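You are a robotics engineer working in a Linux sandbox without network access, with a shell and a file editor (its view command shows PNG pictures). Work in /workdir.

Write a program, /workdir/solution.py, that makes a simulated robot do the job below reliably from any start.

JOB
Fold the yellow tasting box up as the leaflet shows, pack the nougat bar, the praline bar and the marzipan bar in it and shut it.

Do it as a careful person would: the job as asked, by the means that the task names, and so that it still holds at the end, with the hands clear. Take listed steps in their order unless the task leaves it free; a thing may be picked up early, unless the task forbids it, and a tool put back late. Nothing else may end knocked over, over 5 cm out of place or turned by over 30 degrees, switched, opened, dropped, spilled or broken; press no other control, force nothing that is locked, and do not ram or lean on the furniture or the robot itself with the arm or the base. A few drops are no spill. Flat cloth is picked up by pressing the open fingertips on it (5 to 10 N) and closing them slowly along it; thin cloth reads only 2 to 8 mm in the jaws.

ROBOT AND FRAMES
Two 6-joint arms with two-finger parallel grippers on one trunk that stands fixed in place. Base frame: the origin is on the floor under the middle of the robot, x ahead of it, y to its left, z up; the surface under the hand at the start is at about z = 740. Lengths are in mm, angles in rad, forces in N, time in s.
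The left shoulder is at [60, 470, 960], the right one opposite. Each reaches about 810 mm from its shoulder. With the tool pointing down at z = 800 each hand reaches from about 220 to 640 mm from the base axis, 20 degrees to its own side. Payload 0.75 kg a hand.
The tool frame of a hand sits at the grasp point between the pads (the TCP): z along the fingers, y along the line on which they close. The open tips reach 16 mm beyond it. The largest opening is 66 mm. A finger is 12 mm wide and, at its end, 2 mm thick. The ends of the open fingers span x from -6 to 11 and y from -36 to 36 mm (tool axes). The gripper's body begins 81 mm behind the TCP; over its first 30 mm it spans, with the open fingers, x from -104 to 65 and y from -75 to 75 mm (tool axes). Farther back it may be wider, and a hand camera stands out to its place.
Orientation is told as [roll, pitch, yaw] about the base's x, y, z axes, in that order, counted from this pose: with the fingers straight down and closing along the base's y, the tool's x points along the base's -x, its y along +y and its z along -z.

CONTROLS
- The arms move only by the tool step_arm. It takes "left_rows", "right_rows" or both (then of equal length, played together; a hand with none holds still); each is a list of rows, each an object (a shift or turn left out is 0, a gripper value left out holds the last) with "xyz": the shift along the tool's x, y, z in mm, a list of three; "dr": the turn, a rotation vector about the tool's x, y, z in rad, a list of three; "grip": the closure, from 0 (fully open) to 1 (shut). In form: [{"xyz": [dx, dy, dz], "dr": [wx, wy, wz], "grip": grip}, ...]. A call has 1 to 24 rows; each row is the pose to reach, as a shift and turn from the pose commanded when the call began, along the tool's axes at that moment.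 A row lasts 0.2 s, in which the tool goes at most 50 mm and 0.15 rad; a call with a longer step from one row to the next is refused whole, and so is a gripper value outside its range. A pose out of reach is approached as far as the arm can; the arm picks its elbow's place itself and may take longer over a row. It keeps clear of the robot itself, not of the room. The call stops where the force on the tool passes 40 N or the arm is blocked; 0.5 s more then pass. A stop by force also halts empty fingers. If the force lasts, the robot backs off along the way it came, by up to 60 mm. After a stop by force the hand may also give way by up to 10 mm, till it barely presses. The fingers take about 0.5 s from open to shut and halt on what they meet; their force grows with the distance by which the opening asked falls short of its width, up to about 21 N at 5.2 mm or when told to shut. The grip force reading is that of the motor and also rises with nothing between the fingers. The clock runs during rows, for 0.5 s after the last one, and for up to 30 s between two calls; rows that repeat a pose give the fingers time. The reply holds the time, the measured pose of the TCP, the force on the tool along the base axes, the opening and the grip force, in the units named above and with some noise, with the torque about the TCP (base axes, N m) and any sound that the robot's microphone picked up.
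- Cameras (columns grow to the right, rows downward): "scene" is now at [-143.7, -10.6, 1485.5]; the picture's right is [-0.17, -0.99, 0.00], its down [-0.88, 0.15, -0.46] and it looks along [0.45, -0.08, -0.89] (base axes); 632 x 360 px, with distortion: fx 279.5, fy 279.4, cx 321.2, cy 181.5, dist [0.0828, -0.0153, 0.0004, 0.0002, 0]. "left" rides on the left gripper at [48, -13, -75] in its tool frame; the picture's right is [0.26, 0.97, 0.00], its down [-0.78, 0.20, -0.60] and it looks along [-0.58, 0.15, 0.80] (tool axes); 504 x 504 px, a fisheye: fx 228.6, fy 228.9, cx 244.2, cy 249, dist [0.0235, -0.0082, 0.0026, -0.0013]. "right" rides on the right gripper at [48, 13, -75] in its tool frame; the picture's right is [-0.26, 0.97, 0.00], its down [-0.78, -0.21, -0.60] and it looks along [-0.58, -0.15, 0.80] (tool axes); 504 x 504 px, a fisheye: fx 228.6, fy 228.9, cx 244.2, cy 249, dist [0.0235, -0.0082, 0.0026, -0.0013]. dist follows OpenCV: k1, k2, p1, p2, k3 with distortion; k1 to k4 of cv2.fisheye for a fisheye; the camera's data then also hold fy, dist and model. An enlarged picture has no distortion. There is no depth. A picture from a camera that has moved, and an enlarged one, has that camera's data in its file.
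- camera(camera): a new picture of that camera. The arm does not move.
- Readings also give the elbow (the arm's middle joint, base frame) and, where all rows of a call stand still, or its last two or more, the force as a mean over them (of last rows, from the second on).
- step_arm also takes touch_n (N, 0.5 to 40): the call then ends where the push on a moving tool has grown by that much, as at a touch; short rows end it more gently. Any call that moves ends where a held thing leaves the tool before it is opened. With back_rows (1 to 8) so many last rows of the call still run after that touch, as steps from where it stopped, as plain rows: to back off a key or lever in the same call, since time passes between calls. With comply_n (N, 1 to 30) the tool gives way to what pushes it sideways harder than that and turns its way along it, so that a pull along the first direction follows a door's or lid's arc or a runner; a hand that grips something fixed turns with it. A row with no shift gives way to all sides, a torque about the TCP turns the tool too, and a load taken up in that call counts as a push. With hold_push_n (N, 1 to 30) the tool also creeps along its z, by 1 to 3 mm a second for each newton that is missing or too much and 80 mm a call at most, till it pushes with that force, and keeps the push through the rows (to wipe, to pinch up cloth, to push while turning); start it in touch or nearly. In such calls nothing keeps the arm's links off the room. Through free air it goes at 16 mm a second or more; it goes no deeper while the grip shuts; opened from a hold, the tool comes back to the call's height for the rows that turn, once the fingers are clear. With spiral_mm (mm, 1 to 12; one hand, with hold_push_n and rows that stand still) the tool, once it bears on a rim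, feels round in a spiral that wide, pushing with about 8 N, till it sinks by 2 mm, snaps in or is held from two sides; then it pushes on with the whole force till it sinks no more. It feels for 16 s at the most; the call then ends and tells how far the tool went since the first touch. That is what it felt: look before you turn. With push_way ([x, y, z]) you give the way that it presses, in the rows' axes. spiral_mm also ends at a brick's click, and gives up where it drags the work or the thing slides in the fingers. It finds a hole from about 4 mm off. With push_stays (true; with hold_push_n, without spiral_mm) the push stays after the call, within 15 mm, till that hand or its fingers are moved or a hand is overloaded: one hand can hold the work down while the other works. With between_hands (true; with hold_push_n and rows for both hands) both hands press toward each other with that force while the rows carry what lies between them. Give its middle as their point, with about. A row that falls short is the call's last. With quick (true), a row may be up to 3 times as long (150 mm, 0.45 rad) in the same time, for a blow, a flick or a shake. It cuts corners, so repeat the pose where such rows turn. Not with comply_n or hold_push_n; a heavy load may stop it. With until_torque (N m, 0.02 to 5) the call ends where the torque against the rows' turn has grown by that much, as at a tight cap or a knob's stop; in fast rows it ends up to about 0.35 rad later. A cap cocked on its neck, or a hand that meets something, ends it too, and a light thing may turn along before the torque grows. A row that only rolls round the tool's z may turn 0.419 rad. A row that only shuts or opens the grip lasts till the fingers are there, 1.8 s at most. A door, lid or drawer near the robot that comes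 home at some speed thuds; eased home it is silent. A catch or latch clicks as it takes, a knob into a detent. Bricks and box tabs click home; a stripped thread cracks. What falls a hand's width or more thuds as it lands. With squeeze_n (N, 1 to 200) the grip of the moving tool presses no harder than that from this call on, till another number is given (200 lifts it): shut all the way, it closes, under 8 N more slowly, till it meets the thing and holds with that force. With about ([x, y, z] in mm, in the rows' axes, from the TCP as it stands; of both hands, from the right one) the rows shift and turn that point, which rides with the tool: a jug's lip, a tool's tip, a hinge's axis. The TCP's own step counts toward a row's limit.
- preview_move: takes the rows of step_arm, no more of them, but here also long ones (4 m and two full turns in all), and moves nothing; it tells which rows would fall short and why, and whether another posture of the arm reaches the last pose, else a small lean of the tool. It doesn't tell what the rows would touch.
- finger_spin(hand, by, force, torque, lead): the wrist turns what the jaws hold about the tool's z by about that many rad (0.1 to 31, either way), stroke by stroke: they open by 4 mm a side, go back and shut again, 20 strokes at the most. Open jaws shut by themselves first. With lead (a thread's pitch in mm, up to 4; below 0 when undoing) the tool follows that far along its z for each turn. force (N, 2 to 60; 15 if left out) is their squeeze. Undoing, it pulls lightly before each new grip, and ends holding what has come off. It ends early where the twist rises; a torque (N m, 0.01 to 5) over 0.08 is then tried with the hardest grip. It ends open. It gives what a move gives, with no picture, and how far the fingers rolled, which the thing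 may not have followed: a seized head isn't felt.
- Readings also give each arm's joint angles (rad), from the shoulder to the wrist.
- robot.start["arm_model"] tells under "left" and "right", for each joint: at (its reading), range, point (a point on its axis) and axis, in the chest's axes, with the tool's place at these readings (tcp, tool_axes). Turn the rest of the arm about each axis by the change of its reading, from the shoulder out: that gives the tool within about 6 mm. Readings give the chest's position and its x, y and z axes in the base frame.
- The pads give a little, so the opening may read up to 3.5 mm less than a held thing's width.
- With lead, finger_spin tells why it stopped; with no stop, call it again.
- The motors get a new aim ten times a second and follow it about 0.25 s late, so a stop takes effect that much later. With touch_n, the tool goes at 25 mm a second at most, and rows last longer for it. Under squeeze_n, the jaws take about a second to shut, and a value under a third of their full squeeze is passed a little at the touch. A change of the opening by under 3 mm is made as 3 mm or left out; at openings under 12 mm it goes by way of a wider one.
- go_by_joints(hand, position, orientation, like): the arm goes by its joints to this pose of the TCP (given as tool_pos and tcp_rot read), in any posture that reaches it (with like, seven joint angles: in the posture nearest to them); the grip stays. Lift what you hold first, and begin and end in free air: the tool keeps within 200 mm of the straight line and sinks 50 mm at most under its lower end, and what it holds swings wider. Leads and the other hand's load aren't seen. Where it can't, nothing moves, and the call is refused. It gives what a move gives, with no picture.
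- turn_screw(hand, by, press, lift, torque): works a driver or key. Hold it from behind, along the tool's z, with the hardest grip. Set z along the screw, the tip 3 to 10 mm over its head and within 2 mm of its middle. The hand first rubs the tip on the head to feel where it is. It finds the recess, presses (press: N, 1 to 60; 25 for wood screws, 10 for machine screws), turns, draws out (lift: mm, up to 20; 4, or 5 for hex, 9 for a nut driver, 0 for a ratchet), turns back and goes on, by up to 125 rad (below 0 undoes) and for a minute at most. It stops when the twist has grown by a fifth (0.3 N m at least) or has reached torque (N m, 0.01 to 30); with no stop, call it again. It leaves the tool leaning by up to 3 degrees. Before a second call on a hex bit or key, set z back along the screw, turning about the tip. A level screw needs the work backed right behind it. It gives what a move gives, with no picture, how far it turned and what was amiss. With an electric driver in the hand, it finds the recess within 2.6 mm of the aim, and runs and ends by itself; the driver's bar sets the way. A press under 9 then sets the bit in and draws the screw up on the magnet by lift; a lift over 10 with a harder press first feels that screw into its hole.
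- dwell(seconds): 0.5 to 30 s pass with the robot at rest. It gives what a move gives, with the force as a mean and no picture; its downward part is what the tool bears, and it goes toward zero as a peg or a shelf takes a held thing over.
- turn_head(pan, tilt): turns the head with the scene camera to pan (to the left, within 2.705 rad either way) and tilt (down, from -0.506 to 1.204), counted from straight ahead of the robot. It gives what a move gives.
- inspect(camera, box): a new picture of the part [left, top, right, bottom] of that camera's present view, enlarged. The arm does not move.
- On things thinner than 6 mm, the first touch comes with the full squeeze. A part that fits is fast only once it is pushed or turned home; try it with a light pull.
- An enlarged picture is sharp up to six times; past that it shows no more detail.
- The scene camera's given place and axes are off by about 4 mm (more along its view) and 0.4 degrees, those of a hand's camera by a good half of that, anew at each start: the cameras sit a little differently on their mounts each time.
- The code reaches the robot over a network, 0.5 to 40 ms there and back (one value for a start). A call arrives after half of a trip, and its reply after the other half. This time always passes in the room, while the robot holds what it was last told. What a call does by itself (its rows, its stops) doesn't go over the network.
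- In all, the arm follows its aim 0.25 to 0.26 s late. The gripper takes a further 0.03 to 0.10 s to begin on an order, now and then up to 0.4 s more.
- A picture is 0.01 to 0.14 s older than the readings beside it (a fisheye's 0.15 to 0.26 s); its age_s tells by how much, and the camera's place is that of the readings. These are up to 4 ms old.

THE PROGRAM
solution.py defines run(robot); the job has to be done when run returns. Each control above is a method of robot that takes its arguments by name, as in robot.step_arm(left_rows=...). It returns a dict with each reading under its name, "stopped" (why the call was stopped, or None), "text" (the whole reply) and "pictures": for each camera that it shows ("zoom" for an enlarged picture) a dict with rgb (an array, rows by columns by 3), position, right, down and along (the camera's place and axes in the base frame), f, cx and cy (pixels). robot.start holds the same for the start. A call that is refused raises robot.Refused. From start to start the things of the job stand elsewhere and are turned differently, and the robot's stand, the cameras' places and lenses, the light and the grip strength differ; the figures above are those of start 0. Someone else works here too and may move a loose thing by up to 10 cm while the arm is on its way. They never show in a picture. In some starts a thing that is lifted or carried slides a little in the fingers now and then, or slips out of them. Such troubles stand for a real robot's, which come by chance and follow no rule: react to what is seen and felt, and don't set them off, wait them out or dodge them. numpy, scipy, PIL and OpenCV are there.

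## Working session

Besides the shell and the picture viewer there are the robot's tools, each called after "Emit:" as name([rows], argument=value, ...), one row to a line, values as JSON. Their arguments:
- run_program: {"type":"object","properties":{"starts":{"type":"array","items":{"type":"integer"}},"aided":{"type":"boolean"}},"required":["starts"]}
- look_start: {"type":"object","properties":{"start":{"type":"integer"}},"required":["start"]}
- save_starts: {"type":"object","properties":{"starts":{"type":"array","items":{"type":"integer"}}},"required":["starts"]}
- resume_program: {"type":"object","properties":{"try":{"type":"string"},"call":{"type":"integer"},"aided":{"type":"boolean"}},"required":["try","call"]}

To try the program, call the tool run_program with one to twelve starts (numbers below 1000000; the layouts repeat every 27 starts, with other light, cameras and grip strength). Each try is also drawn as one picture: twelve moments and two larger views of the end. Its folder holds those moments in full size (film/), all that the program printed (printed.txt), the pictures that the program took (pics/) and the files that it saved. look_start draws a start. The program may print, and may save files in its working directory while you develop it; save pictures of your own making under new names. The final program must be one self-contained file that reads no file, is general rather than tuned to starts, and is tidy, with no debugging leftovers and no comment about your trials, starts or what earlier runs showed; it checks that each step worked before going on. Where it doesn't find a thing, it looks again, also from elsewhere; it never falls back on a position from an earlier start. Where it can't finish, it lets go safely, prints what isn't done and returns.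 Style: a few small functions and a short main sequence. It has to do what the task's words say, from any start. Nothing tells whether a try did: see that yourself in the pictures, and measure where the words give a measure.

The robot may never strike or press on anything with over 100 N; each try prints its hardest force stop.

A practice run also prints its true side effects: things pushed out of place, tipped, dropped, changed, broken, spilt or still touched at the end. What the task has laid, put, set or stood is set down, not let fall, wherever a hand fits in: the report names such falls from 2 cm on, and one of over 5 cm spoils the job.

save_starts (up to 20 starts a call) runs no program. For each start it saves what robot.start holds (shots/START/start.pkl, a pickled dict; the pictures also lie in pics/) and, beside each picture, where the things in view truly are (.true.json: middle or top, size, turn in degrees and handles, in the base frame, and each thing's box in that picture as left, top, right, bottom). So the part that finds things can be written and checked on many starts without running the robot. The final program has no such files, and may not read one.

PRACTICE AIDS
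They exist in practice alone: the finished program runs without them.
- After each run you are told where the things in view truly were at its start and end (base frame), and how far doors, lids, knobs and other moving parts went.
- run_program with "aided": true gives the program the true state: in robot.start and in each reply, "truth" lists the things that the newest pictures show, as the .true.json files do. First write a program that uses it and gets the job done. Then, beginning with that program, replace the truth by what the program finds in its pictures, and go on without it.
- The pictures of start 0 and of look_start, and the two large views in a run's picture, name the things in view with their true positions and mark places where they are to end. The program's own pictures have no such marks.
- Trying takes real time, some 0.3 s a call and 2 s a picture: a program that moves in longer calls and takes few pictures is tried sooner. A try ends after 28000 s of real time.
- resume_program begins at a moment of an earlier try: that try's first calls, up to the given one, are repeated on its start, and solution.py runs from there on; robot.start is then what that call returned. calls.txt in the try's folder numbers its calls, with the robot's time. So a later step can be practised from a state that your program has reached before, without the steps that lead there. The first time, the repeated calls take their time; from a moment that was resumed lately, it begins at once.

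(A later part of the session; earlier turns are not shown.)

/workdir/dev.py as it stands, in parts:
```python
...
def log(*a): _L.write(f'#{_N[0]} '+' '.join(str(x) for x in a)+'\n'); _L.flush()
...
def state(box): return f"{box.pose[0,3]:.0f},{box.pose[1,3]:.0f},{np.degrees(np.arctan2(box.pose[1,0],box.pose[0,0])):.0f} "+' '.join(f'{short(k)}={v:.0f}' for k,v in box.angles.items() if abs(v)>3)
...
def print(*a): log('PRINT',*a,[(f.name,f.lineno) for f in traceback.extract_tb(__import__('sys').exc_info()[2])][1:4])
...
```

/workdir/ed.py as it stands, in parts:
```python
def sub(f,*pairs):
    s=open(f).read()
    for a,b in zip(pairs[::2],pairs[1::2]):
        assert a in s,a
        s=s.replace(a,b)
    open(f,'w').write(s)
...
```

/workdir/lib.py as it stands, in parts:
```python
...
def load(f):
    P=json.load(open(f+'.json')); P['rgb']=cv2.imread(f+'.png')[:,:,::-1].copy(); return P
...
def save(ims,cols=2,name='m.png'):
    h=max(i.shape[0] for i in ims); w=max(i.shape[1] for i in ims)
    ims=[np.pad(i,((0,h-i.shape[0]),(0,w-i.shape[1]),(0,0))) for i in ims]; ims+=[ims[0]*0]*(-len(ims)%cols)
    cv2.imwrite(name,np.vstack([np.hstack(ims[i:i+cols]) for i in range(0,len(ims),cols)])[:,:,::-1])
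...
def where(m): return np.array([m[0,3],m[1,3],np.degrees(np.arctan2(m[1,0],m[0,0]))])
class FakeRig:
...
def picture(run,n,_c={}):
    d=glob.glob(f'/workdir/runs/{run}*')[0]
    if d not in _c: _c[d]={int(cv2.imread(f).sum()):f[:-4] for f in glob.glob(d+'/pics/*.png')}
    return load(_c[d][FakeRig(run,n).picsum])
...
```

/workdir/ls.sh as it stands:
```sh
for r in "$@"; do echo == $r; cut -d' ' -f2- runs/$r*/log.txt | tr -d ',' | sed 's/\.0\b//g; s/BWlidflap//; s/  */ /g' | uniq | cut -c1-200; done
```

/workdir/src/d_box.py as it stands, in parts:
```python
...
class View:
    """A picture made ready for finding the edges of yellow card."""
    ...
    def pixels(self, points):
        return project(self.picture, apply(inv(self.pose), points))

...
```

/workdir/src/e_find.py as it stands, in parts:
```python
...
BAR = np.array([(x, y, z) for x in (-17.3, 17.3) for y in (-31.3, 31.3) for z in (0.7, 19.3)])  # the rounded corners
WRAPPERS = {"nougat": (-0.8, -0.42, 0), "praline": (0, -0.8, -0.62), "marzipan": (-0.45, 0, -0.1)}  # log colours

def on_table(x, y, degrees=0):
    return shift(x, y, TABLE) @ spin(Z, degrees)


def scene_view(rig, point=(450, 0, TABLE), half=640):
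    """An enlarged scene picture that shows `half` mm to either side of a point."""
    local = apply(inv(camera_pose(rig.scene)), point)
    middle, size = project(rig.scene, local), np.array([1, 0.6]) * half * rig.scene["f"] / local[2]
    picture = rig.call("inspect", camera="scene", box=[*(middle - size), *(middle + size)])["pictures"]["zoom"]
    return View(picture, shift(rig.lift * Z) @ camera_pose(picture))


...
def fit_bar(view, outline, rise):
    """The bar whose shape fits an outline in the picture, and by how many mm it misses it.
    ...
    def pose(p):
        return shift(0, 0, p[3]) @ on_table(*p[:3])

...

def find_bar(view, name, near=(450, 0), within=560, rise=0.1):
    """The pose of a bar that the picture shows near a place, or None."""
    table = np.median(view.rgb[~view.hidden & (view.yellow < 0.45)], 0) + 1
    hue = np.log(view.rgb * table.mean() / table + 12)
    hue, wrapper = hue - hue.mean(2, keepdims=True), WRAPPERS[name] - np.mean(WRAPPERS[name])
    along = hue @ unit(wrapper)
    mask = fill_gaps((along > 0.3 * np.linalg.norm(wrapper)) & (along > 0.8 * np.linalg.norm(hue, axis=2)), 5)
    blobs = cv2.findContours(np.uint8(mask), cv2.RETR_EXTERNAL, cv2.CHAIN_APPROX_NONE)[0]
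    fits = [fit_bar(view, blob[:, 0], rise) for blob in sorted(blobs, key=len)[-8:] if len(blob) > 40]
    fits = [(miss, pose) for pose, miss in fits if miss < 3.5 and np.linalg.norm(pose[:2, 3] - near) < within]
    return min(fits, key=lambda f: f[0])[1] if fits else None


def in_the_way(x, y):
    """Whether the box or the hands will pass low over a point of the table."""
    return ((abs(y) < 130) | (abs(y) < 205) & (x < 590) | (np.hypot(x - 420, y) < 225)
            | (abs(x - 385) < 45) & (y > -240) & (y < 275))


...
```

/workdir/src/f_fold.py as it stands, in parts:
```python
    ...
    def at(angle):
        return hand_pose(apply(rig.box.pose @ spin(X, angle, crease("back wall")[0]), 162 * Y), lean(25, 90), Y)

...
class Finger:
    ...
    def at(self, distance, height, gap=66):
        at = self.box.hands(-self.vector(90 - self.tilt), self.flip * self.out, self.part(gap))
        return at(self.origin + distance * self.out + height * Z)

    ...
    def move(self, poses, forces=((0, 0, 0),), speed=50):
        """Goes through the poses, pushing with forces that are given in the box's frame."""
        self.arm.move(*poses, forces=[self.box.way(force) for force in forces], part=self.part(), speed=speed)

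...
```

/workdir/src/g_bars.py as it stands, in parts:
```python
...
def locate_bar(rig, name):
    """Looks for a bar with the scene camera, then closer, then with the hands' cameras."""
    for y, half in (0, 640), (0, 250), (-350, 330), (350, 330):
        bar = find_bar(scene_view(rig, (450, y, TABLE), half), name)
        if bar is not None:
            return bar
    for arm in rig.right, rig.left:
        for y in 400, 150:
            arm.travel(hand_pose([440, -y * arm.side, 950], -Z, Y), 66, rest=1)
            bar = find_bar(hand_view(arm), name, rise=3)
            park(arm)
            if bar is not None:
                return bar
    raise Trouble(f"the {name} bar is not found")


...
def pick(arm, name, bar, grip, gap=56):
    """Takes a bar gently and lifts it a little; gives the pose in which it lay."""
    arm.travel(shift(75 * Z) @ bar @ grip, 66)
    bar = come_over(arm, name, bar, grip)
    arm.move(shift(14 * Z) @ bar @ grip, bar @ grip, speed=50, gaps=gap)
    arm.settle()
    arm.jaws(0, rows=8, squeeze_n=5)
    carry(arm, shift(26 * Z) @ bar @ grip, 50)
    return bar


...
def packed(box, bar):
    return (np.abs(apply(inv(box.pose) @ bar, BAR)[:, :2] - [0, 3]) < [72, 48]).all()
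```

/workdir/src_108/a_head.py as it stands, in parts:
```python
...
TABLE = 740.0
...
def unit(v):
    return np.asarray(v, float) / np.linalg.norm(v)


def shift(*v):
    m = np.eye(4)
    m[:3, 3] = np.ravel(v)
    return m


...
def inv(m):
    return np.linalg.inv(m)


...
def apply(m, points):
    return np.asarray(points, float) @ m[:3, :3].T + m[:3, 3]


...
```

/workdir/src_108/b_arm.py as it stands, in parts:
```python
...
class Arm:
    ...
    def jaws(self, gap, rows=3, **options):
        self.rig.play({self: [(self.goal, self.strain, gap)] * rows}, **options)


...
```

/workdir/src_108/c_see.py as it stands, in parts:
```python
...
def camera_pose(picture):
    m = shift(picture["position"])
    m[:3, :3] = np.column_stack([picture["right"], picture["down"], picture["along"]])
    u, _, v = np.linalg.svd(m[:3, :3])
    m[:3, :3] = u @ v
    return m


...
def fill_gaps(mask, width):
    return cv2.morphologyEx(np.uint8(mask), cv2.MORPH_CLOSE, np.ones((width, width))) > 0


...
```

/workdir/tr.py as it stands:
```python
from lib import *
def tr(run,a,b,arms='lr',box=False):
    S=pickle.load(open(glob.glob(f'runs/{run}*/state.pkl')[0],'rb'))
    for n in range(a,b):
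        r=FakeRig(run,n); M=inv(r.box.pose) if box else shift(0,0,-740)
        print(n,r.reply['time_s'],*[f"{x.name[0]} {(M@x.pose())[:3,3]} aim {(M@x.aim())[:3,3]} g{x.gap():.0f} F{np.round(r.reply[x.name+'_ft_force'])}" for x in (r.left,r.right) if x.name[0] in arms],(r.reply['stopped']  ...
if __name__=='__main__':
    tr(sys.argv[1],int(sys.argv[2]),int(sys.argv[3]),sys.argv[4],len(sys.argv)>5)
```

```bash
cd /workdir && cat > t46.py <<'E'
from lib import *
def _boxes(g):
    b=[((-20,-75,-126),(20,75,-90)),((20,-30,-125),(65,30,-85)),((-107,-25,-130),(-20,25,-97)),((-122,-25,-172),(-20,25,-130)),((-30,-35,-240),(30,35,-126))]
    for w,t,z0,z1 in (9,6,-20,0),(17,15,-45,-20),(26,24,-90,-45):
        b+=[((-w,g/2,z0),(w,g/2+t,z1)),((-w,-g/2-t,z0),(w,-g/2,z1))]
    return np.array(b,float)
_G=np.mgrid[0:1:9j,0:1:25j,0:1:7j].reshape(3,-1).T
P=pickle.load(open('poses.pkl','rb'))
H=np.full((130,240),99.); who={}
for n,act,m,grip in P:
    if act in('put_in','put_aside',''): continue
    A=_boxes(66*(1-grip)); p=apply(m,(A[:,None,0]+_G*(A[:,None,1]-A[:,None,0])).reshape(-1,3)); p[:,2]-=740
    p=p[p[:,2]<38]
    if len(p):
        np.minimum.at(H,(np.clip((p[:,0]-150)/5,0,129).astype(int),np.clip((p[:,1]+600)/5,0,239).astype(int)),p[:,2])
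        q=p[~in_the_way(p[:,0],p[:,1])]
        if len(q): who.setdefault((n,act),[]).append(q)
for k,v in who.items():
    v=np.vstack(v); print(k,v.min(0),v.max(0))
im=np.full((130,240,3),255,np.uint8)
x,y=np.mgrid[150:800:5,-600:600:5]
im[in_the_way(x,y)]=(200,255,200)
im[H<38]=(255,220,150); im[H<30]=(255,150,80); im[H<22]=(220,40,40)
im=cv2.resize(im,None,fx=4,fy=4,interpolation=cv2.INTER_NEAREST)
c=cv2.findContours(cv2.resize(np.uint8(in_the_way(x,y)),None,fx=4,fy=4,interpolation=cv2.INTER_NEAREST),cv2.RETR_LIST,cv2.CHAIN_APPROX_NONE)[0]; cv2.drawContours(im,c,-1,(0,120,0),1)
for f in glob.glob('shots/*/pics/000_scene.true.json'):
    T=json.load(open(f)); T=T['things'] if isinstance(T,dict) else T
    for t in T:
        if t['name'].endswith('bar') or 'leaflet' in t['name']:
            q=apply(on_table(*t['centre'][:2],t['yaw']),BAR); cv2.polylines(im,[cv2.convexHull(np.int32(np.c_[(q[:,1]+600)*.8,(q[:,0]-150)*.8]))],True,(0,0,255) if t['name'].endswith('bar') else (0,0,0))
save([im[::-1,::-1].copy()],1)
E
python3 t46.py; ls shots
```

```text
('left', 'slide') [430.  223.5 -14.7] [454.7 271.7  38. ]
('left', 'raise_back') [367.2 276.9  20. ] [408.8 342.2  38. ]
('left', 'bend_on_lid') [362.6 205.   25.3] [545.7 298.8  38. ]
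('right', 'bend_on_lid') [ 501.6 -209.8   33.6] [ 553.6 -205.7   38. ]
('right', 'shut_lid') [ 349.9 -253.    12.2] [ 409.2 -240.    35.6]
0
1
10
11
12
13
2
3
4
5
6
7
8
9
```

View /workdir/m.png

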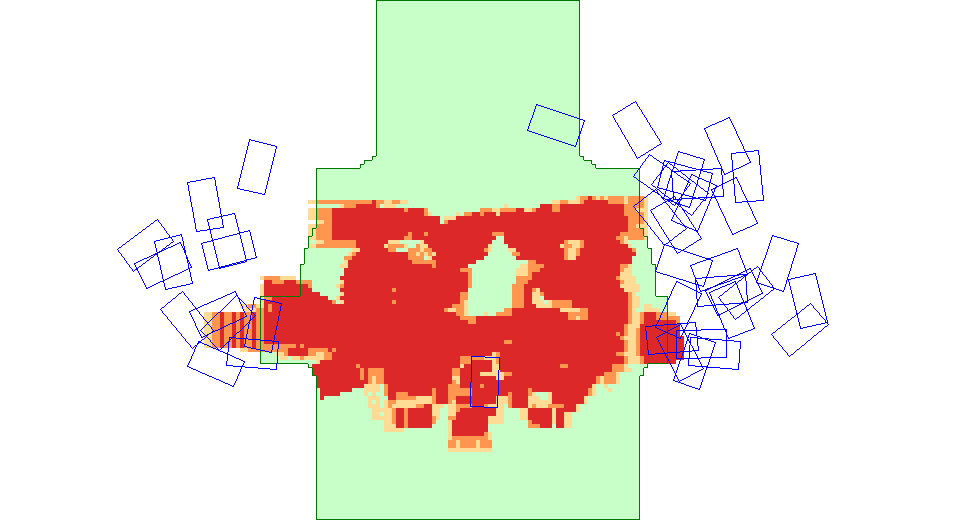

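```bash
cd /workdir && ./ls.sh 119; ./ls.sh 120; grep -nE "put_in|put_aside|bar |PRINT" runs/111_start115*/log.txt | cut -c1-220 | tail -14
```

```text
== 119
shut_lid
 look r [-2-3-8] 88% 384-50-1 d(3-2-0) WT=72/88 FW=90 IW=106/91 RFE=90 LS=88 RS=88 LBE=85 RBE=84 BW=36 LLW=97
 look l [-38-15] 68% 69% 68% 68% 69% 383-500 d(1-21) WT=79/88 IW=99/91 flap=62
 w [48 1 62] E [151 143] box [382 -50] 0 up [152 63] low [198 16] [7 4] guide [-42 35] [-1 20]
 w [91 63 62] E [-65 73] box [382 -51] 0 up [23 63] low [72 18] [22 11] guide [-43 34] [-3 20]
 w [91 60 62] E [-63 80] box [383 -58] 0 up [19 66] low [67 20] [9 4] guide [-138 121] [3 -7]
 w [91 61 62] E [-64 77] box [383 -61] 0 up [15 63] low [65 21] [10 4] guide [-139 121] [4 -7]
 w [91 61 62] E [-64 77] box [383 -61] 0 up [15 63] low [65 21] [10 4] guide [-134 86] [1 -5]
 look r [235] 80% 87% 82% 79% 79% 383-611 d(0-1-0) BW=91 lid=61 RBE=90 LBE=90 RLW=88 WT=82/88
 w [91 61 62] E [-64 77] box [383 -61] 0 up [24 63] low [74 21] [9 5] guide [-91 54] [-6 4]
 look r [102] 94% 383-611 d(201) WT=82/88 IW=97/91 LFE=89
 w [91 61 62] E [-64 77] box [383 -61] 0 up [23 63] low [74 21] [10 4] guide [-80 53] [-6 2]
 w [91 61 70] E [-61 74] box [383 -61] 0 up [23 63] low [74 21] [12 8] guide [-61 53] [-10 2]
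 w [91 60 89] E [-53 70] box [384 -62] 0 up [23 64] low [74 22] [12 9] guide [-54 49] [-13 2]
 w [91 60 100] E [-48 67] box [384 -62] 0 up [23 64] low [74 22] [12 9] guide [-49 46] [-12 -0]
 w [91 60 105] E [-45 66] box [384 -63] 0 up [23 65] low [73 22] [10 9] guide [-47 46] [-10 2]
 w [91 63 116] E [-41 58] box [391 -73] 0 up [14 59] low [72 26] [25 21] guide [-54 42] [-14 -2]
 w [82 80 107] E [-42 43] box [391 -73] 0 up [16 52] low [74 20] [18 16] guide [-55 33] [-23 2]
 w [83 82 104] E [-44 37] box [393 -70] 0 up [17 49] low [75 17] [17 13] guide [-54 33] [-23 7]
 w [84 83 103] E [-45 35] box [393 -69] 0 up [18 48] low [75 17] [16 12] guide [-53 34] [-22 5]
 w [84 84 103] E [-45 34] box [393 -68] 0 up [17 48] low [75 16] [12 11] guide [-53 35] [-18 3]
 w [84 86 102] E [-45 29] box [394 -64] 0 up [17 46] low [75 15] [11 10] guide [-50 36] [-15 3]
 w [85 89 88] E [-52 21] box [386 -66] 0 up [13 42] low [71 11] [4 5] guide [-60 49] [7 -7]
 w [85 89 88] E [-52 21] box [386 -66] 0 up [13 42] low [71 11] [5 6] guide [-88 70] [7 -7]
 w [86 95 84] E [-52 7] box [385 -66] 0 up [14 35] low [75 10] [9 6] guide [-89 70] [7 -7]
 survey 90% 386-672 d(4-0-0) WT=82/88 IW=97/91 flap=84/55 lid=95
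end [None 95 84] E [-52 7] box [386 -67] 0 up [435 245] low [501 245] [-3 2] guide [-328 241] [5 -0]
== 120
 survey 63% 390-61-1 d(-271) WT=84 FW=89 IW=95 LS=88 flap=46/34 lid=47 LLW=93/100
shut_lid
 look r [5011] 90% 390-61-1 d(-1110) RS=88 flap=46/39 RLW=95 LLW=93/100 RBE=85 LBE=85
 look l [324] 74% 72% 72% 73% 72% 387-620 d(29-0) WT=90 IW=91 BW=51
 w [51 47 None] E [39 139] box [387 -62] 0 up [153 62] low [199 15] [6 5] guide [-41 36] [-0 22]
 w [87 68 52] E [-65 76] box [387 -62] 0 up [17 66] low [65 20] [14 12] guide [-41 35] [-1 23]
 w [85 70 45] E [-65 78] box [390 -64] 0 up [16 66] low [64 21] [7 5] guide [-136 122] [4 -7]
 w [84 76 45] E [-68 66] box [390 -64] 0 up [15 61] low [65 19] [9 6] guide [-136 122] [4 -6]
 w [84 76 45] E [-68 65] box [390 -64] 0 up [15 61] low [65 19] [10 6] guide [-134 87] [2 -5]
 look r [124] 55%! 55%! 94% 390-641 d(-3130) BW=84/91 lid=76/70 LBE=89 flap=45/39
 w [84 76 45] E [-68 65] box [390 -64] 0 up [13 61] low [63 18] [8 5] guide [-92 53] [-6 3]
 look r [1-32] 61% 95% 390-641 d(-191) flap=45/37 LFE=89
 w [84 76 45] E [-68 65] box [390 -64] 0 up [17 61] low [67 18] [9 6] guide [-81 53] [-6 3]
 w [86 74 61] E [-64 61] box [390 -64] 0 up [17 62] low [67 19] [12 11] guide [-65 51] [-13 -1]
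 w [89 67 100] E [-49 55] box [390 -64] 0 up [16 64] low [66 21] [8 8] guide [-51 50] [-12 1]
 w [88 69 108] E [-44 54] box [391 -64] 0 up [16 64] low [66 21] [8 8] guide [-46 49] [-10 2]
 w [86 71 107] E [-43 52] box [392 -64] 0 up [16 63] low [66 21] [7 5] guide [-46 48] [-8 3]
 w [86 95 84] E [-52 8] box [392 -62] 0 up [15 43] low [73 12] [10 7] guide [-48 44] [-4 1]
 w [86 95 84] E [-52 7] box [392 -62] 0 up [15 43] low [73 11] [10 8] guide [-60 49] [7 -7]
 w [86 96 83] E [-52 6] box [392 -62] 0 up [15 42] low [73 11] [9 7] guide [-89 71] [6 -6]
 w [88 96 84] E [-52 3] box [392 -62] 0 up [14 41] low [75 16] [10 14] guide [-89 71] [8 -6]
 survey 83% 392-623 d(-28-0) flap=83/55 lid=96
end [None 96 83] E [-52 2] box [392 -62] 0 up [422 243] low [488 243] [-3 2] guide [-340 246] [3 -0]
17:#71  bar nougat [ 542. -269.] nou(546,-268,750,-113) pra(638,-196,750,121) mar(320,391,750,125)
100:#294  bar nougat [ 541. -269.] nou(546,-268,750,-113) pra(638,-196,750,121) mar(320,391,750,125)
146:#444  bar nougat [ 542. -269.] nou(546,-268,750,-113) pra(638,-196,750,121) mar(320,391,750,125)
150:#452 put_in nougat 45
153:#479  bar nougat [368. -50.] nou(370,-50,753,-91) pra(638,-196,750,121) mar(320,391,750,125)
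154:#481 put_in praline 0
157:#504  bar nougat [371. -57.] nou(370,-57,753,-89) pra(366,-6,753,89) mar(320,391,750,125)
158:#507 put_in marzipan -45
161:#529  bar nougat [371. -57.] nou(370,-57,753,-88) pra(367,-9,753,90) mar(370,37,753,91)
162:#542 put_in marzipan -45
163:#549 PRINT put_in: a move fell short: stopped in row 1 (left hand): the force on the tool passed its limit at 48 N (the readings are from after the stop); the commanded pose is now the measured one [('put_in', 1388),
165:#562  bar nougat [375. -68.] nou(377,-67,753,-90) pra(373,-19,753,89) mar(377,26,753,90)
166:#565 put_in marzipan -45
168:#585  bar nougat [377. -65.] nou(377,-65,753,-89) pra(374,-25,753,92) mar(374,25,753,91)
```

```bash
cd /workdir && python3 tr.py 111_start115 536 553 l b; grep -E "^ *54[6-9]" runs/111_start115/calls.txt | cut -c1-300
```

```text
536 864.8 l [-410.2  -61.9  245.4] aim [-408.8  -61.3  240. ] g42 F[ 6. -3. -0.] 
537 866.0 l [-410.2  -61.9  245.4] aim [-408.8  -61.3  240. ] g42 F[ 7. -3.  0.] 
538 867.4 l [-410.2  -61.9  245.4] aim [-408.8  -61.3  240. ] g42 F[ 6. -2.  0.] 
539 869.7 l [-410.2  -61.9  245.4] aim [-408.8  -61.3  240. ] g42 F[ 7. -2. -0.] 
540 869.7 l [-410.2  -61.9  245.4] aim [-408.8  -61.3  240. ] g42 F[ 7. -2. -0.] 
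541 870.8 l [-410.2  -61.9  245.4] aim [-408.8  -61.3  240. ] g42 F[ 6. -3. -1.] 
542 873.0 l [-410.2  -61.9  245.4] aim [-408.8  -61.3  240. ] g42 F[ 7. -2.  0.] 
543 875.7 l [-60.7   0.2  63.9] aim [-59.7   1.2  66.9] g66 F[-6.  9.  3.] 
544 876.7 l [-59.7   0.3  63.7] aim [-59.7   1.2  66.9] g66 F[-6. 10.  2.] 
545 876.7 l [-59.7   0.3  63.7] aim [-59.7   1.2  66.9] g66 F[-6. 10.  2.] 
546 877.9 l [-45.4   5.8  41. ] aim [-47.2   5.1  39.8] g66 F[-9. 13.  6.] 
547 877.9 l [-45.4   5.8  41. ] aim [-47.2   5.1  39.8] g66 F[-9. 13.  6.] 
548 879.4 l [-37.1  10.7  41.3] aim [-44.2   7.1  11.6] g57 F[-11.  14.  32.] 
549 880.2 l [-35.9  11.7  41.4] aim [-44.2   7.1  11.6] g55 F[0. 0. 3.] stopped in row 1 (left hand): 
550 880.9 l [-35.9  11.7  41.4] aim [-35.9  11.7  41.4] g55 F[-0. -0.  2.] 
551 882.3 l [-36.3  11.2  42.1] aim [-35.9  11.7  41.4] g66 F[-6.  7.  0.] 
552 883.0 l [-36.3  11.2  42.1] aim [-35.9  11.7  41.4] g66 F[-6.  7. -1.] 
546 877.9 s step_arm
547 877.9 s camera
548 879.4 s step_arm
549 880.2 s step_arm
```

```bash
cd /workdir && sed -n 158,170p runs/111_start115/log.txt | cut -c1-200; grep -E "^ *(52[6-9]|53[0-9]|54[0-2]) " runs/111_start115/calls.txt | cut -c1-100; cat > t47.py <<'E'
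from lib import *
run=sys.argv[1]; ims=[]
for n in map(int,sys.argv[2:]):
    r=FakeRig(run,n); P=picture(run,n); v=View(P,shift(r.lift*Z)@camera_pose(P)); ims.append(P['rgb'])
    for nm in WRAPPERS:
        b=find_bar(v,nm)
        print(n,nm,None if b is None else (where(inv(r.box.pose)@b),packed(r.box,b)))
save(ims)
E
python3 t47.py 111_start115 529 531
```

```text
#507 put_in marzipan -45
#518  look l [-1,2,2] 0.03 368,-8,-90 d(-4,1,-0) LLW=94/106 WT=75/88 IW=103/91
#528  survey 0.04 368,-8,-89 d(-4,-0,-1) LLW=94/106
#529  bar nougat [371. -57.] nou(370,-57,753,-88) pra(367,-9,753,90) mar(370,37,753,91)
#542 put_in marzipan -45
#549 PRINT put_in: a move fell short: stopped in row 1 (left hand): the force on the tool passed its limit at 48 N (the readings are from after the stop); the commanded pose is now the measured one [(
#560  survey 0.04 375,-19,-90 d(-4,-1,-0) LS=90 WT=75/88 LLW=94/106 IW=103/91
#562  bar nougat [375. -68.] nou(377,-67,753,-90) pra(373,-19,753,89) mar(377,26,753,90)
#565 put_in marzipan -45
#584  survey 0.04 375,-16,-90 d(-4,-1,0) LLW=94/106 WT=75/88
#585  bar nougat [377. -65.] nou(377,-65,753,-89) pra(374,-25,753,92) mar(374,25,753,91)
#588 MARK after 7 fill t 915.2 real 1057
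#588 slide
526 859.5 s step_arm
527 862.0 s step_arm
528 862.1 s inspect
529 862.2 s inspect
530 862.4 s inspect
531 862.5 s inspect
532 862.7 s inspect
533 862.8 s inspect
534 863.2 s inspect
535 864.8 s step_arm
536 864.8 s camera
537 866.0 s step_arm
538 867.4 s step_arm
539 869.7 s step_arm
540 869.7 s camera
541 870.8 s step_arm
542 873.0 s step_arm
529 nougat (array([ 48.9,   6.1, 179.5]), np.True_)
529 praline (array([  0.5,   2.3, 179.5]), np.True_)
529 marzipan None
531 nougat (array([ 48.9,   6.1, 179.5]), np.True_)
531 praline (array([  0.6,   2.4, 179.5]), np.True_)
531 marzipan None
```

```bash
cd /workdir && python3 t47.py 111_start115 531 532 540 587; python3 - <<'E'
import cv2
im=cv2.imread('/workdir/m.png'); print(im.shape); cv2.imwrite('/workdir/m.png',cv2.resize(im,None,fx=.9,fy=.9))
E
```

```text
531 nougat (array([ 48.9,   6.1, 179.5]), np.True_)
531 praline (array([  0.6,   2.4, 179.5]), np.True_)
531 marzipan None
532 nougat (array([  48.8,    3.9, -179.6]), np.True_)
532 praline (array([  1. ,   0.7, 179.5]), np.True_)
532 marzipan None
540 nougat (array([  64.7,    9. , -179.9]), np.False_)
540 praline (array([ 17.7,   5.8, 179.3]), np.True_)
540 marzipan None
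587 nougat (array([ 47.8,   6.5, 179.7]), np.True_)
587 praline (array([   9.4,    3.3, -177.5]), np.True_)
587 marzipan None
(1008, 1264, 3)
```

View /workdir/m.png

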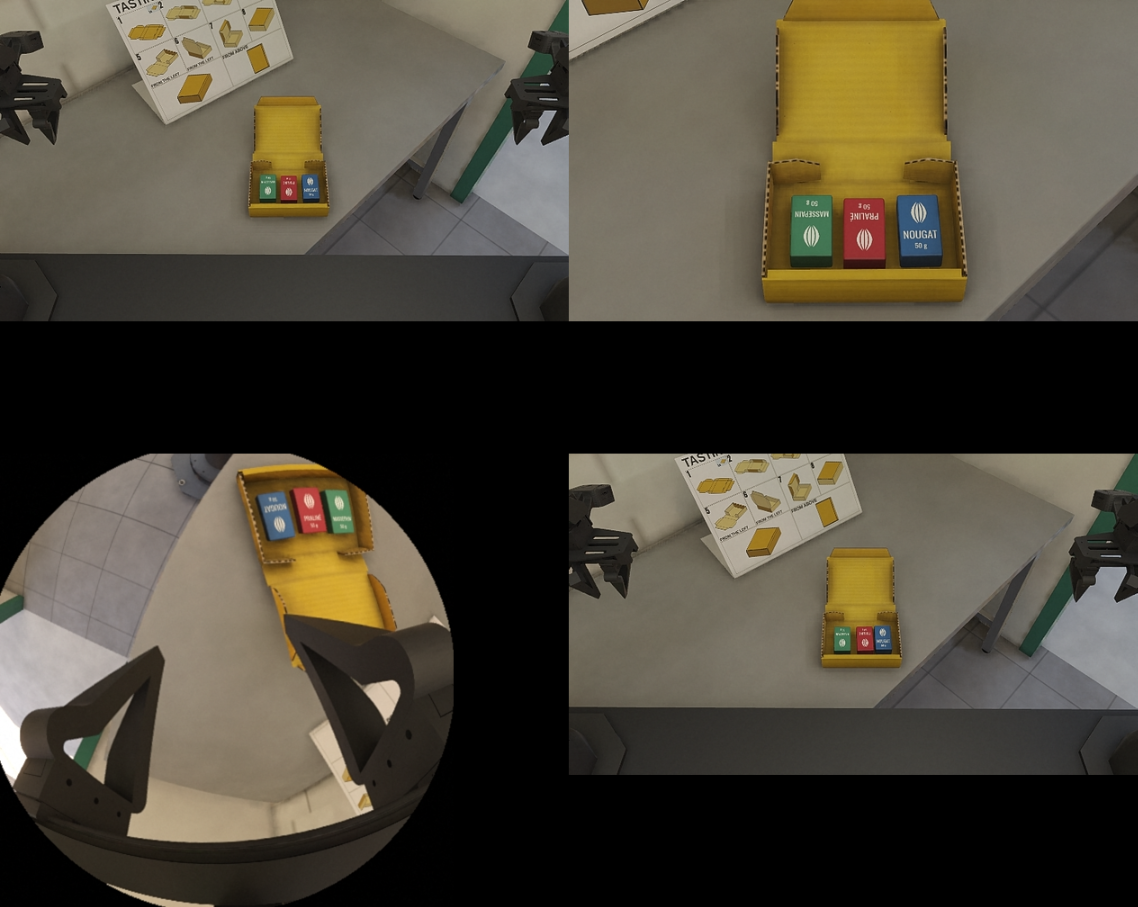

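```bash
cd /workdir && sed -n 1,45p src/c_see.py; cat > t48.py <<'E'
from lib import *
run=sys.argv[1]; ims=[]; name='marzipan'
for n in map(int,sys.argv[2:]):
    r=FakeRig(run,n); P=picture(run,n); view=View(P,shift(r.lift*Z)@camera_pose(P))
    table = np.median(view.rgb[~view.hidden & (view.yellow < 0.45)], 0) + 1
    hue = np.log(view.rgb * table.mean() / table + 12)
    hue, wrapper = hue - hue.mean(2, keepdims=True), WRAPPERS[name] - np.mean(WRAPPERS[name])
    along = hue @ unit(wrapper)
    mask = fill_gaps((along > 0.3 * np.linalg.norm(wrapper)) & (along > 0.8 * np.linalg.norm(hue, axis=2)), 5)
    blobs = cv2.findContours(np.uint8(mask), cv2.RETR_EXTERNAL, cv2.CHAIN_APPROX_NONE)[0]
    print(n,table,[(len(b),round(fit_bar(view,b[:,0],.1)[1],1)) for b in blobs if len(b)>20])
    im=P['rgb'].copy(); im[mask>0]=(255,0,255); ims.append(im)
save(ims)
E
python3 t48.py 111_start115 531 532
```

```text
# ---------------------------------------------------------------- pictures

def camera_pose(picture):
    m = shift(picture["position"])
    m[:3, :3] = np.column_stack([picture["right"], picture["down"], picture["along"]])
    u, _, v = np.linalg.svd(m[:3, :3])
    m[:3, :3] = u @ v
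    return m


def project(picture, points):
    """The pixels of points given in the camera's frame."""
    r = np.hypot(points[..., 0], points[..., 1]) + 1e-9
    k = picture.get("dist", [0, 0, 0, 0])
    if picture.get("model") == "fisheye":
        t = np.arctan2(r, points[..., 2])
        t = t * (1 + k[0] * t ** 2 + k[1] * t ** 4 + k[2] * t ** 6 + k[3] * t ** 8)
    else:
        t = r / np.maximum(points[..., 2], 1e-3)
        t = t * (1 + k[0] * t ** 2 + k[1] * t ** 4)
    return np.stack([picture["cx"] + picture["f"] * t / r * points[..., 0],
                     picture["cy"] + picture.get("fy", picture["f"]) * t / r * points[..., 1]], -1)


def sample(image, pixels):
    pixels = pixels.astype(np.float32)
    return cv2.remap(image, pixels[..., 0], pixels[..., 1], cv2.INTER_LINEAR)


def widen(mask, width):
    return cv2.dilate(np.uint8(mask), np.ones((width, width))) > 0


def fill_gaps(mask, width):
    return cv2.morphologyEx(np.uint8(mask), cv2.MORPH_CLOSE, np.ones((width, width))) > 0


def peaks(strength, offsets, width):
    """For each row, the offset and height of the best peak, near ones being preferred."""
    k = np.argmax(strength * np.exp(-(offsets / width) ** 2 / 2), 1).clip(1, len(offsets) - 2)
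    a, b, c = (strength[np.arange(len(k)), k + i] for i in (-1, 0, 1))
    return offsets[k] + (offsets[1] - offsets[0]) / 2 * np.clip((a - c) / (a - 2 * b + c - 1e-6), -1, 1), b


531 [116.1 110.8  98.2] [(80, np.float64(5.2)), (244, np.float64(19.0)), (36, np.float64(28.8)), (97, np.float64(7.6)), (95, np.float64(10.9))]
532 [119.9 114.4 100.5] [(216, np.float64(3.6))]
```

View /workdir/m.png

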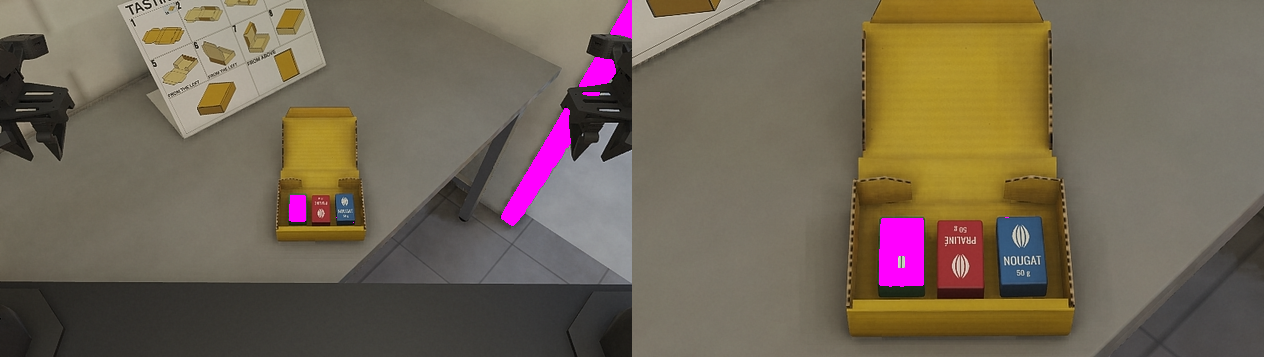

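```bash
cd /workdir && nproc && cat > t49.py <<'E'
from lib import *
from multiprocessing import Pool
cv2.setNumThreads(0)
BAR0=BAR.copy()
def job(d):
    global BAR
    run=d.split('/')[-1]; S=pickle.load(open(d+'/state.pkl','rb')); out=[]
    sums={int(cv2.imread(f).sum()):f[:-4] for f in glob.glob(d+'/pics/*zoom*.png')}
    for l in open(d+'/log.txt'):
        if ' bar nougat' not in l: continue
        n=int(l.split()[0][1:]); st=S[n][0]
        if st['picsum'] not in sums: continue
        P=load(sums[st['picsum']]); view=View(P,shift(st['lift']*Z)@camera_pose(P))
        T=st['truth']; T=T['things'] if isinstance(T,dict) else T
        table = np.median(view.rgb[~view.hidden & (view.yellow < 0.45)], 0) + 1
        hue = np.log(view.rgb * table.mean() / table + 12); hue-=hue.mean(2,keepdims=True)
        for t in T:
            if not t['name'].endswith('bar'): continue
            name=t['name'].split()[0]; inside=t['centre'][2]>751.5
            for vi,w in enumerate([WRAPPERS[name]]+([(-0.45,0,-0.18),(-0.45,0,-0.26)] if name=='marzipan' else [])):
                wrapper=w-np.mean(w); along=hue@unit(wrapper)
                mask = fill_gaps((along > 0.3 * np.linalg.norm(wrapper)) & (along > 0.8 * np.linalg.norm(hue, axis=2)), 5)
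                blobs = [b[:,0] for b in cv2.findContours(np.uint8(mask), cv2.RETR_EXTERNAL, cv2.CHAIN_APPROX_NONE)[0] if len(b)>40]
                c=view.pixels(t['centre']); mine=[b for b in blobs if np.linalg.norm(b.mean(0)-c)<15]; rest=[b for b in blobs if np.linalg.norm(b.mean(0)-c)>=15]
                r=[]
                for BAR in BAR0,BAR0[1::2]:
                    if mine: p,m=fit_bar(view,mine[0],.1); r+=[m,np.linalg.norm(p[:2,3]-t['centre'][:2])]
                    else: r+=[99,99]
                    r+=[min([m for p,m in (fit_bar(view,b,.1) for b in rest[:8]) if np.linalg.norm(p[:2,3]-(450,0))<560],default=99)]
                out.append((run,n,name,inside,vi,*r))
    return out
R=sum(Pool(8).map(job,sorted(glob.glob('runs/111_*')+glob.glob('runs/109_*')+glob.glob('runs/108_*'))),[])
pickle.dump(R,open('t49.pkl','wb'))
for key in sorted({r[2:5] for r in R}):
    a=np.array([r[5:] for r in R if r[2:5]==key]); f=lambda v:np.percentile(v,[50,95,100])
    print(key,len(a),'miss',f(a[:,0]),(a[:,0]>3.5).sum(),'err',f(a[:,1]),'other',a[:,2].min().round(1),'| top',f(np.minimum(a[:,0],a[:,3])),'other',a[:,5].min().round(1))
E
OMP_NUM_THREADS=1 python3 t49.py
```

```text
2
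('marzipan', False, 0) 230 miss [ 1.3 99.  99. ] 45 err [ 7.4 99.  99. ] other 17.1 | top [ 1.3 99.  99. ] other 17.1
('marzipan', False, 1) 230 miss [ 1.2 99.  99. ] 45 err [ 7.5 99.  99. ] other 17.1 | top [ 1.2 99.  99. ] other 17.1
('marzipan', False, 2) 230 miss [ 1.2 99.  99. ] 45 err [ 7.5 99.  99. ] other 17.1 | top [ 1.2 99.  99. ] other 17.1
('marzipan', True, 0) 36 miss [3.3 5.4 5.7] 15 err [ 7.  14.3 17.6] other 17.3 | top [3.3 5.4 5.7] other 17.3
('marzipan', True, 1) 36 miss [2.4 4.8 4.9] 14 err [ 6.7 13.6 17.8] other 17.3 | top [2.4 4.8 4.9] other 17.3
('marzipan', True, 2) 36 miss [1.9 4.1 4.6] 11 err [ 6.4 13.1 17.3] other 17.4 | top [1.9 4.1 4.6] other 17.4
('nougat', False, 0) 170 miss [1.1 1.6 1.7] 0 err [ 6.2 11.2 14.6] other 4.0 | top [1.1 1.6 1.7] other 4.0
('nougat', True, 0) 98 miss [1.8 3.4 3.5] 0 err [ 6.8 11.9 16.3] other 4.0 | top [1.8 3.4 3.5] other 4.0
('praline', False, 0) 175 miss [ 0.8  4.6 99. ] 11 err [ 6.7 14.4 99. ] other 7.5 | top [ 0.8  4.6 99. ] other 7.5
('praline', True, 0) 93 miss [1.6 3.2 3.6] 1 err [ 6.9 11.7 15.6] other 99.0 | top [1.6 3.2 3.6] other 99.0
```

```bash
cd /workdir && cat ed.py && python3 - <<'E'
from ed import *
sub('e_find','''def find_bar(view, name, near=(450, 0), within=560, rise=0.1):
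    """The pose of a bar that the picture shows near a place, or None."""''','''def find_bar(view, name, near=(450, 0), within=560, rise=0.1, slack=3.5):
    """The pose of a bar that the picture shows near a place, with its outline `slack` mm off at most, or None."""''',
'if miss < 3.5 and','if miss < slack and',
'"marzipan": (-0.45, 0, -0.1)}','"marzipan": (-0.45, 0, -0.16)}',
'''| (abs(x - 385) < 45) & (y > -240) & (y < 275))''','''| (abs(x - 385) < 45) & (y > -240) & (y < 345))''')
sub('g_bars','''    """Looks for a bar with the scene camera, then closer, then with the hands' cameras."""
    for y, half in (0, 640), (0, 250), (-350, 330), (350, 330):
        bar = find_bar(scene_view(rig, (450, y, TABLE), half), name)
        if bar is not None:
            return bar
''','''    """Looks for a bar with the scene camera, then closer, then with the hands' cameras. The box may hide some of it."""
    for y, half in (0, 640), (0, 250), (-350, 330), (350, 330):
        view = scene_view(rig, (450, y, TABLE), half)
        for bar in find_bar(view, name), find_bar(view, name, rig.box.pose[:2, 3], 70, slack=6.5):
            if bar is not None:
                return bar
''','''    arm.move(shift(14 * Z) @ bar @ grip, bar @ grip, speed=50, gaps=gap)
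''','''    arm.jaws(gap, rows=1)
    arm.move(shift(14 * Z) @ bar @ grip, bar @ grip, speed=50)
''')
E
python3 - <<'E'
import pickle,collections
R=pickle.load(open('/workdir/t49.pkl','rb'))
print(collections.Counter((r[0][4:],r[2]) for r in R if r[4]==0 and not r[3] and r[5]>3.5))
E
```

```text
def sub(f,*pairs):
    s=open(f).read()
    for a,b in zip(pairs[::2],pairs[1::2]):
        assert a in s,a
        s=s.replace(a,b)
    open(f,'w').write(s)
def put(f,name,text):
    """replace top-level def or method"""
    import re
    s=open(f).read(); m=re.search(r'^( *)def '+name+r'\(.*?(?=^\1(?:def |class |# ---|[A-Z_, ]+ = )|^(?:def |class |# ---|[A-Z_, ]+ = )|\Z)',s,re.S|re.M); assert m,name
    tail=s[m.start():m.end()]; nl=len(tail)-len(tail.rstrip('\n'))
    open(f,'w').write(s[:m.start()]+text.strip('\n')+'\n'*nl+s[m.end():])
Counter({('start56', 'marzipan'): 3, ('start58', 'marzipan'): 3, ('start61', 'marzipan'): 3, ('start31', 'marzipan'): 2, ('start34', 'marzipan'): 2, ('start35', 'marzipan'): 2, ('start60', 'marzipan'): 2, ('start63', 'marzipan'): 2, ('start65', 'marzipan'): 2, ('start66', 'marzipan'): 2, ('start58', 'praline'): 2, ('start86', 'marzipan'): 2, ('start88', 'marzipan'): 2, ('start89', 'marzipan'): 2, ('start92', 'marzipan'): 2, ('start85', 'marzipan'): 2, ('start93', 'marzipan'): 2, ('start31', 'praline'): 1, ('start34', 'praline'): 1, ('start35', 'praline'): 1, ('start55', 'marzipan'): 1, ('start57', 'marzipan'): 1, ('start63', 'praline'): 1, ('start65', 'praline'): 1, ('start62', 'marzipan'): 1, ('start84', 'marzipan'): 1, ('start91', 'marzipan'): 1, ('start92', 'praline'): 1, ('start108', 'marzipan'): 1, ('start113', 'marzipan'): 1, ('start115', 'marzipan'): 1, ('start118', 'marzipan'): 1, ('start121', 'praline'): 1, ('start82', 'marzipan'): 1,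 ('start85', 'praline'): 1, ('start93', 'praline'): 1})Traceback (most recent call last):
  File "<stdin>", line 2, in <module>
  File "/workdir/ed.py", line 2, in sub
    s=open(f).read()
      ~~~~^^^
FileNotFoundError: [Errno 2] No such file or directory: 'e_find'
```

```bash
cd /workdir && python3 - <<'E'
from ed import *
sub('src/e_find.py','''def find_bar(view, name, near=(450, 0), within=560, rise=0.1):
    """The pose of a bar that the picture shows near a place, or None."""''','''def find_bar(view, name, near=(450, 0), within=560, rise=0.1, slack=3.5):
    """The pose of a bar that the picture shows near a place, with its outline `slack` mm off at most, or None."""''',
'if miss < 3.5 and','if miss < slack and',
'"marzipan": (-0.45, 0, -0.1)}','"marzipan": (-0.45, 0, -0.16)}',
'''| (abs(x - 385) < 45) & (y > -240) & (y < 275))''','''| (abs(x - 385) < 45) & (y > -240) & (y < 345))''')
sub('src/g_bars.py','''    """Looks for a bar with the scene camera, then closer, then with the hands' cameras."""
    for y, half in (0, 640), (0, 250), (-350, 330), (350, 330):
        bar = find_bar(scene_view(rig, (450, y, TABLE), half), name)
        if bar is not None:
            return bar
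''','''    """Looks for a bar with the scene camera, then closer, then with the hands' cameras. The box may hide some of it."""
    for y, half in (0, 640), (0, 250), (-350, 330), (350, 330):
        view = scene_view(rig, (450, y, TABLE), half)
        for bar in find_bar(view, name), find_bar(view, name, rig.box.pose[:2, 3], 70, slack=6.5):
            if bar is not None:
                return bar
''','''    arm.move(shift(14 * Z) @ bar @ grip, bar @ grip, speed=50, gaps=gap)
''','''    arm.jaws(gap, rows=1)
    arm.move(shift(14 * Z) @ bar @ grip, bar @ grip, speed=50)
''')
E
cat > t50.py <<'E'
from lib import *
from multiprocessing import Pool
cv2.setNumThreads(0)
def job(d):
    run=d.split('/')[-1]; S=pickle.load(open(d+'/state.pkl','rb')); out=[]
    sums={int(cv2.imread(f).sum()):f[:-4] for f in glob.glob(d+'/pics/*zoom*.png')}
    ns=[int(l.split()[0][1:]) for l in open(d+'/log.txt') if ' survey' in l]; a=[int(l.split()[0][1:]) for l in open(d+'/log.txt') if 'MARK after 6' in l or 'MARK after 7' in l]
    if len(a)<2: return []
    for n in [n+1 for n in ns if a[0]<n<a[1]][-3:]:
        st=S[n][0]
        if st['picsum'] not in sums or st['picsum']==S[n-1][0]['picsum']: continue
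        P=load(sums[st['picsum']]); view=View(P,shift(st['lift']*Z)@camera_pose(P)); box=SimpleNamespace(pose=st['box']['pose'])
        T=st['truth']; T=T['things'] if isinstance(T,dict) else T
        tb=[on_table(*t['centre'][:2],t['yaw']) for t in T if t['name']=='yellow tasting box'][0]
        for t in T:
            if not t['name'].endswith('bar') or t['centre'][2]<751.5: continue
            name=t['name'].split()[0]; b=find_bar(view,name,box.pose[:2,3],70,slack=6.5)
            if b is None: print(run,n,name,'None'); continue
            if not packed(box,b): print(run,n,name,'not packed',where(inv(box.pose)@b),apply(inv(tb),t['centre']))
            out.append([*(apply(inv(box.pose),b[:3,3])-apply(inv(tb),t['centre']))[:2],*np.abs(apply(inv(box.pose)@b,BAR)[:,:2]-[0,3]).max(0)])
    return out
R=np.array(sum(Pool(2).map(job,sorted(glob.glob('runs/111_*')+glob.glob('runs/109_*')+glob.glob('runs/108_*'))),[]))
print(len(R)); print(np.percentile(R,[0,5,50,95,100],axis=0))
E
OMP_NUM_THREADS=1 python3 t50.py
```

```text
217
[[-2.2  1.8 17.5 31.5]
 [-1.3  2.5 18.6 31.7]
 [-0.2  4.4 62.5 33.7]
 [ 0.8  6.  66.4 37.5]
 [ 1.2  6.8 69.  41. ]]
```

```bash
cd /workdir && sed -n 1,110p src/d_box.py
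```

```text
# ---------------------------------------------------------------- the box

# The box's frame lies on the table under the middle of the base, x to its right side and y to
# its lid. Each panel has its parent and its outline in the flat blank, counter-clockwise; the
# outline's last two corners are the ends of its crease.
CARD = 3.0
PANELS = {
    "base": (None, [(-81.5, -61.5), (81.5, -61.5), (81.5, 61.5), (-81.5, 61.5)]),
    "front wall": ("base", [(-82.5, -98.5), (82.5, -98.5), (82.5, -61.5), (-82.5, -61.5)]),
    "wall top": ("front wall", [(-78.5, -104.8), (78.5, -104.8), (78.5, -98.5), (-78.5, -98.5)]),
    "inner wall": ("wall top", [(-75.5, -139.5), (-62.5, -139.5), (-61, -142.5), (-28.5, -142.5), (-27, -139.5),
                                (27, -139.5), (28.5, -142.5), (61, -142.5), (62.5, -139.5), (75.5, -139.5),
                                (78.5, -104.8), (-78.5, -104.8)]),
    "back wall": ("base", [(82.5, 99.7), (-82.5, 99.7), (-82.5, 61.5), (82.5, 61.5)]),
    "lid": ("back wall", [(77.5, 211.6), (-77.5, 211.6), (-77.5, 99.7), (77.5, 99.7)]),
    "lid flap": ("lid", [(60.5, 242), (-60.5, 242), (-72.5, 211.6), (72.5, 211.6)]),
    "right side": ("base", [(118.3, -58.3), (118.3, 59.3), (81.5, 59.3), (81.5, -58.3)]),
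    "right front ear": ("right side", [(84, -104.8), (106, -104.8), (116, -85), (116, -58.3), (84, -58.3)]),
    "right back ear": ("right side", [(116, 84), (106.5, 103.5), (84, 103.5), (84, 59.3), (116, 59.3)]),
    "right lid wing": ("lid", [(84, 108.3), (89.5, 111.5), (97.5, 121), (105.8, 137.5), (105.8, 195), (76, 206.5), (76, 105.5)]),
}
PANELS.update({name.replace("right", "left"): (parent.replace("right", "left"),
                                               [(-x, y) for x, y in outline[-3::-1] + outline[:-3:-1]])
               for name, (parent, outline) in PANELS.items() if "right" in name})
NAMES = list(PANELS)
LOCKED = {"front wall": 89, "wall top": 88, "inner wall": 91, "left side": 89, "right side": 89, "left front ear": 89,
          "right front ear": 89}
SLOTS = [[(x, -56.5), (x, -52), (x + 36.5, -52), (x + 36.5, -56.5)] for x in (-63, 26.5)]


def crease(name):
    """The middle of a panel's crease in the flat blank, and the axis about which it folds up."""
    a, b = (np.array([x, y, CARD / 2]) for x, y in PANELS[name][1][-2:])
    return (a + b) / 2, unit(b - a)


def lineage(name):
    return [name] + lineage(PANELS[name][0]) if name else []


def edge_marks():
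    """Points along all outlines: their places, directions, panels, and the crease each lies on, if any."""
    marks = []
    for name, outline in [(name, outline) for name, (_, outline) in PANELS.items()] + [("base", s) for s in SLOTS]:
        corners = np.column_stack([outline, np.full(len(outline), CARD / 2)])
        joined = [n for n in NAMES[1:] if name in (n, PANELS[n][0])]
        for a, b in zip(corners, np.roll(corners, -1, 0)):
            count = int(np.linalg.norm(b - a) / 4)
            for t in (np.arange(count) + 0.5) / max(count, 1):
                p = a + t * (b - a)
                on = [n for n in joined if np.linalg.norm(np.cross(p - crease(n)[0], crease(n)[1])) < 2
                      and abs(unit(b - a) @ crease(n)[1]) > 0.99
                      and np.linalg.norm(p - crease(n)[0]) < np.linalg.norm(crease(n)[0][:2] - PANELS[n][1][-1]) + 2]
                marks.append((p, unit(b - a), NAMES.index(name), NAMES.index(on[0]) if on else 0))
    return [np.array(column) for column in zip(*marks)]


MARKS = edge_marks()
MOVES = np.array([[n in lineage(name) for n in NAMES[1:]] for name in NAMES])


class Box:
    """The box's pose and the angle of each crease in degrees, as far as they are known."""

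    def __init__(self, pose):
        self.pose, self.angles = pose, dict.fromkeys(NAMES, 0.0)
        self.locked = False  # the front wall's tabs have clicked
        self.lid_down = False  # pressed on its lid, the box lifts its tray

    def frames(self):
        """For each panel, what takes its points from the flat blank to the robot's frame."""
        point, axis = crease("back wall")
        frames = {"base": self.pose @ spin(axis, -self.angles["back wall"] * self.lid_down, point)}
        for name in NAMES[1:]:
            point, axis = crease(name)
            frames[name] = frames[PANELS[name][0]] @ spin(axis, self.angles[name], point)
        return frames

    def outlines(self):
        """All outline points in the robot's frame, and how the panel of each is turned."""
        frames = np.array(list(self.frames().values()))[MARKS[2]]
        return np.einsum("nij,nj->ni", frames[:, :3, :3], MARKS[0]) + frames[:, :3, 3], frames[:, :3, :3]

    def play(self):
        """How many degrees each crease may be off; one that has not been bent is flat."""
        return [0.01 if abs(self.angles[name]) < 1 or self.locked and name in LOCKED else 5.0 for name in NAMES[1:]]

    def way(self, *vector):
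        """A direction or a force, from the box's frame to the robot's."""
        return self.pose[:3, :3] @ np.ravel(vector)

    def hands(self, along, across, part=(0, 0, 0)):
        """What gives the pose of a hand, turned like this, whose `part` is at a point of the box's frame."""
        return lambda *point: self.pose @ hand_pose(np.ravel(point), along, across, part)

    def visible_edges(self, eye):
        """The outline points of the faces turned to the eye: places, directions, insides, panels."""
        _, directions, panels, creases = MARKS
        points, turns = self.outlines()
        facing = ((eye - points) * turns[:, :, 2]).sum(1) / np.linalg.norm(eye - points, axis=1)
        points = points + np.sign(facing)[:, None] * turns[:, :, 2] * CARD / 2
        folded = np.array(list(self.angles.values()))[creases] > 50
        seen = (np.abs(facing) > 0.12) & ((creases == 0) | (folded & (facing < 0)))
        for i, (frame, (_, outline)) in enumerate(zip(self.frames().values(), PANELS.values())):
            p, e = apply(inv(frame), points) - Z * CARD / 2, apply(inv(frame), eye) - Z * CARD / 2
            t = p[:, 2] / (p[:, 2] - e[2] + 1e-9)
            hit = p[:, :2] + t[:, None] * (e[:2] - p[:, :2])
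            hull = cv2.convexHull(np.float32(outline))[:, 0]
```

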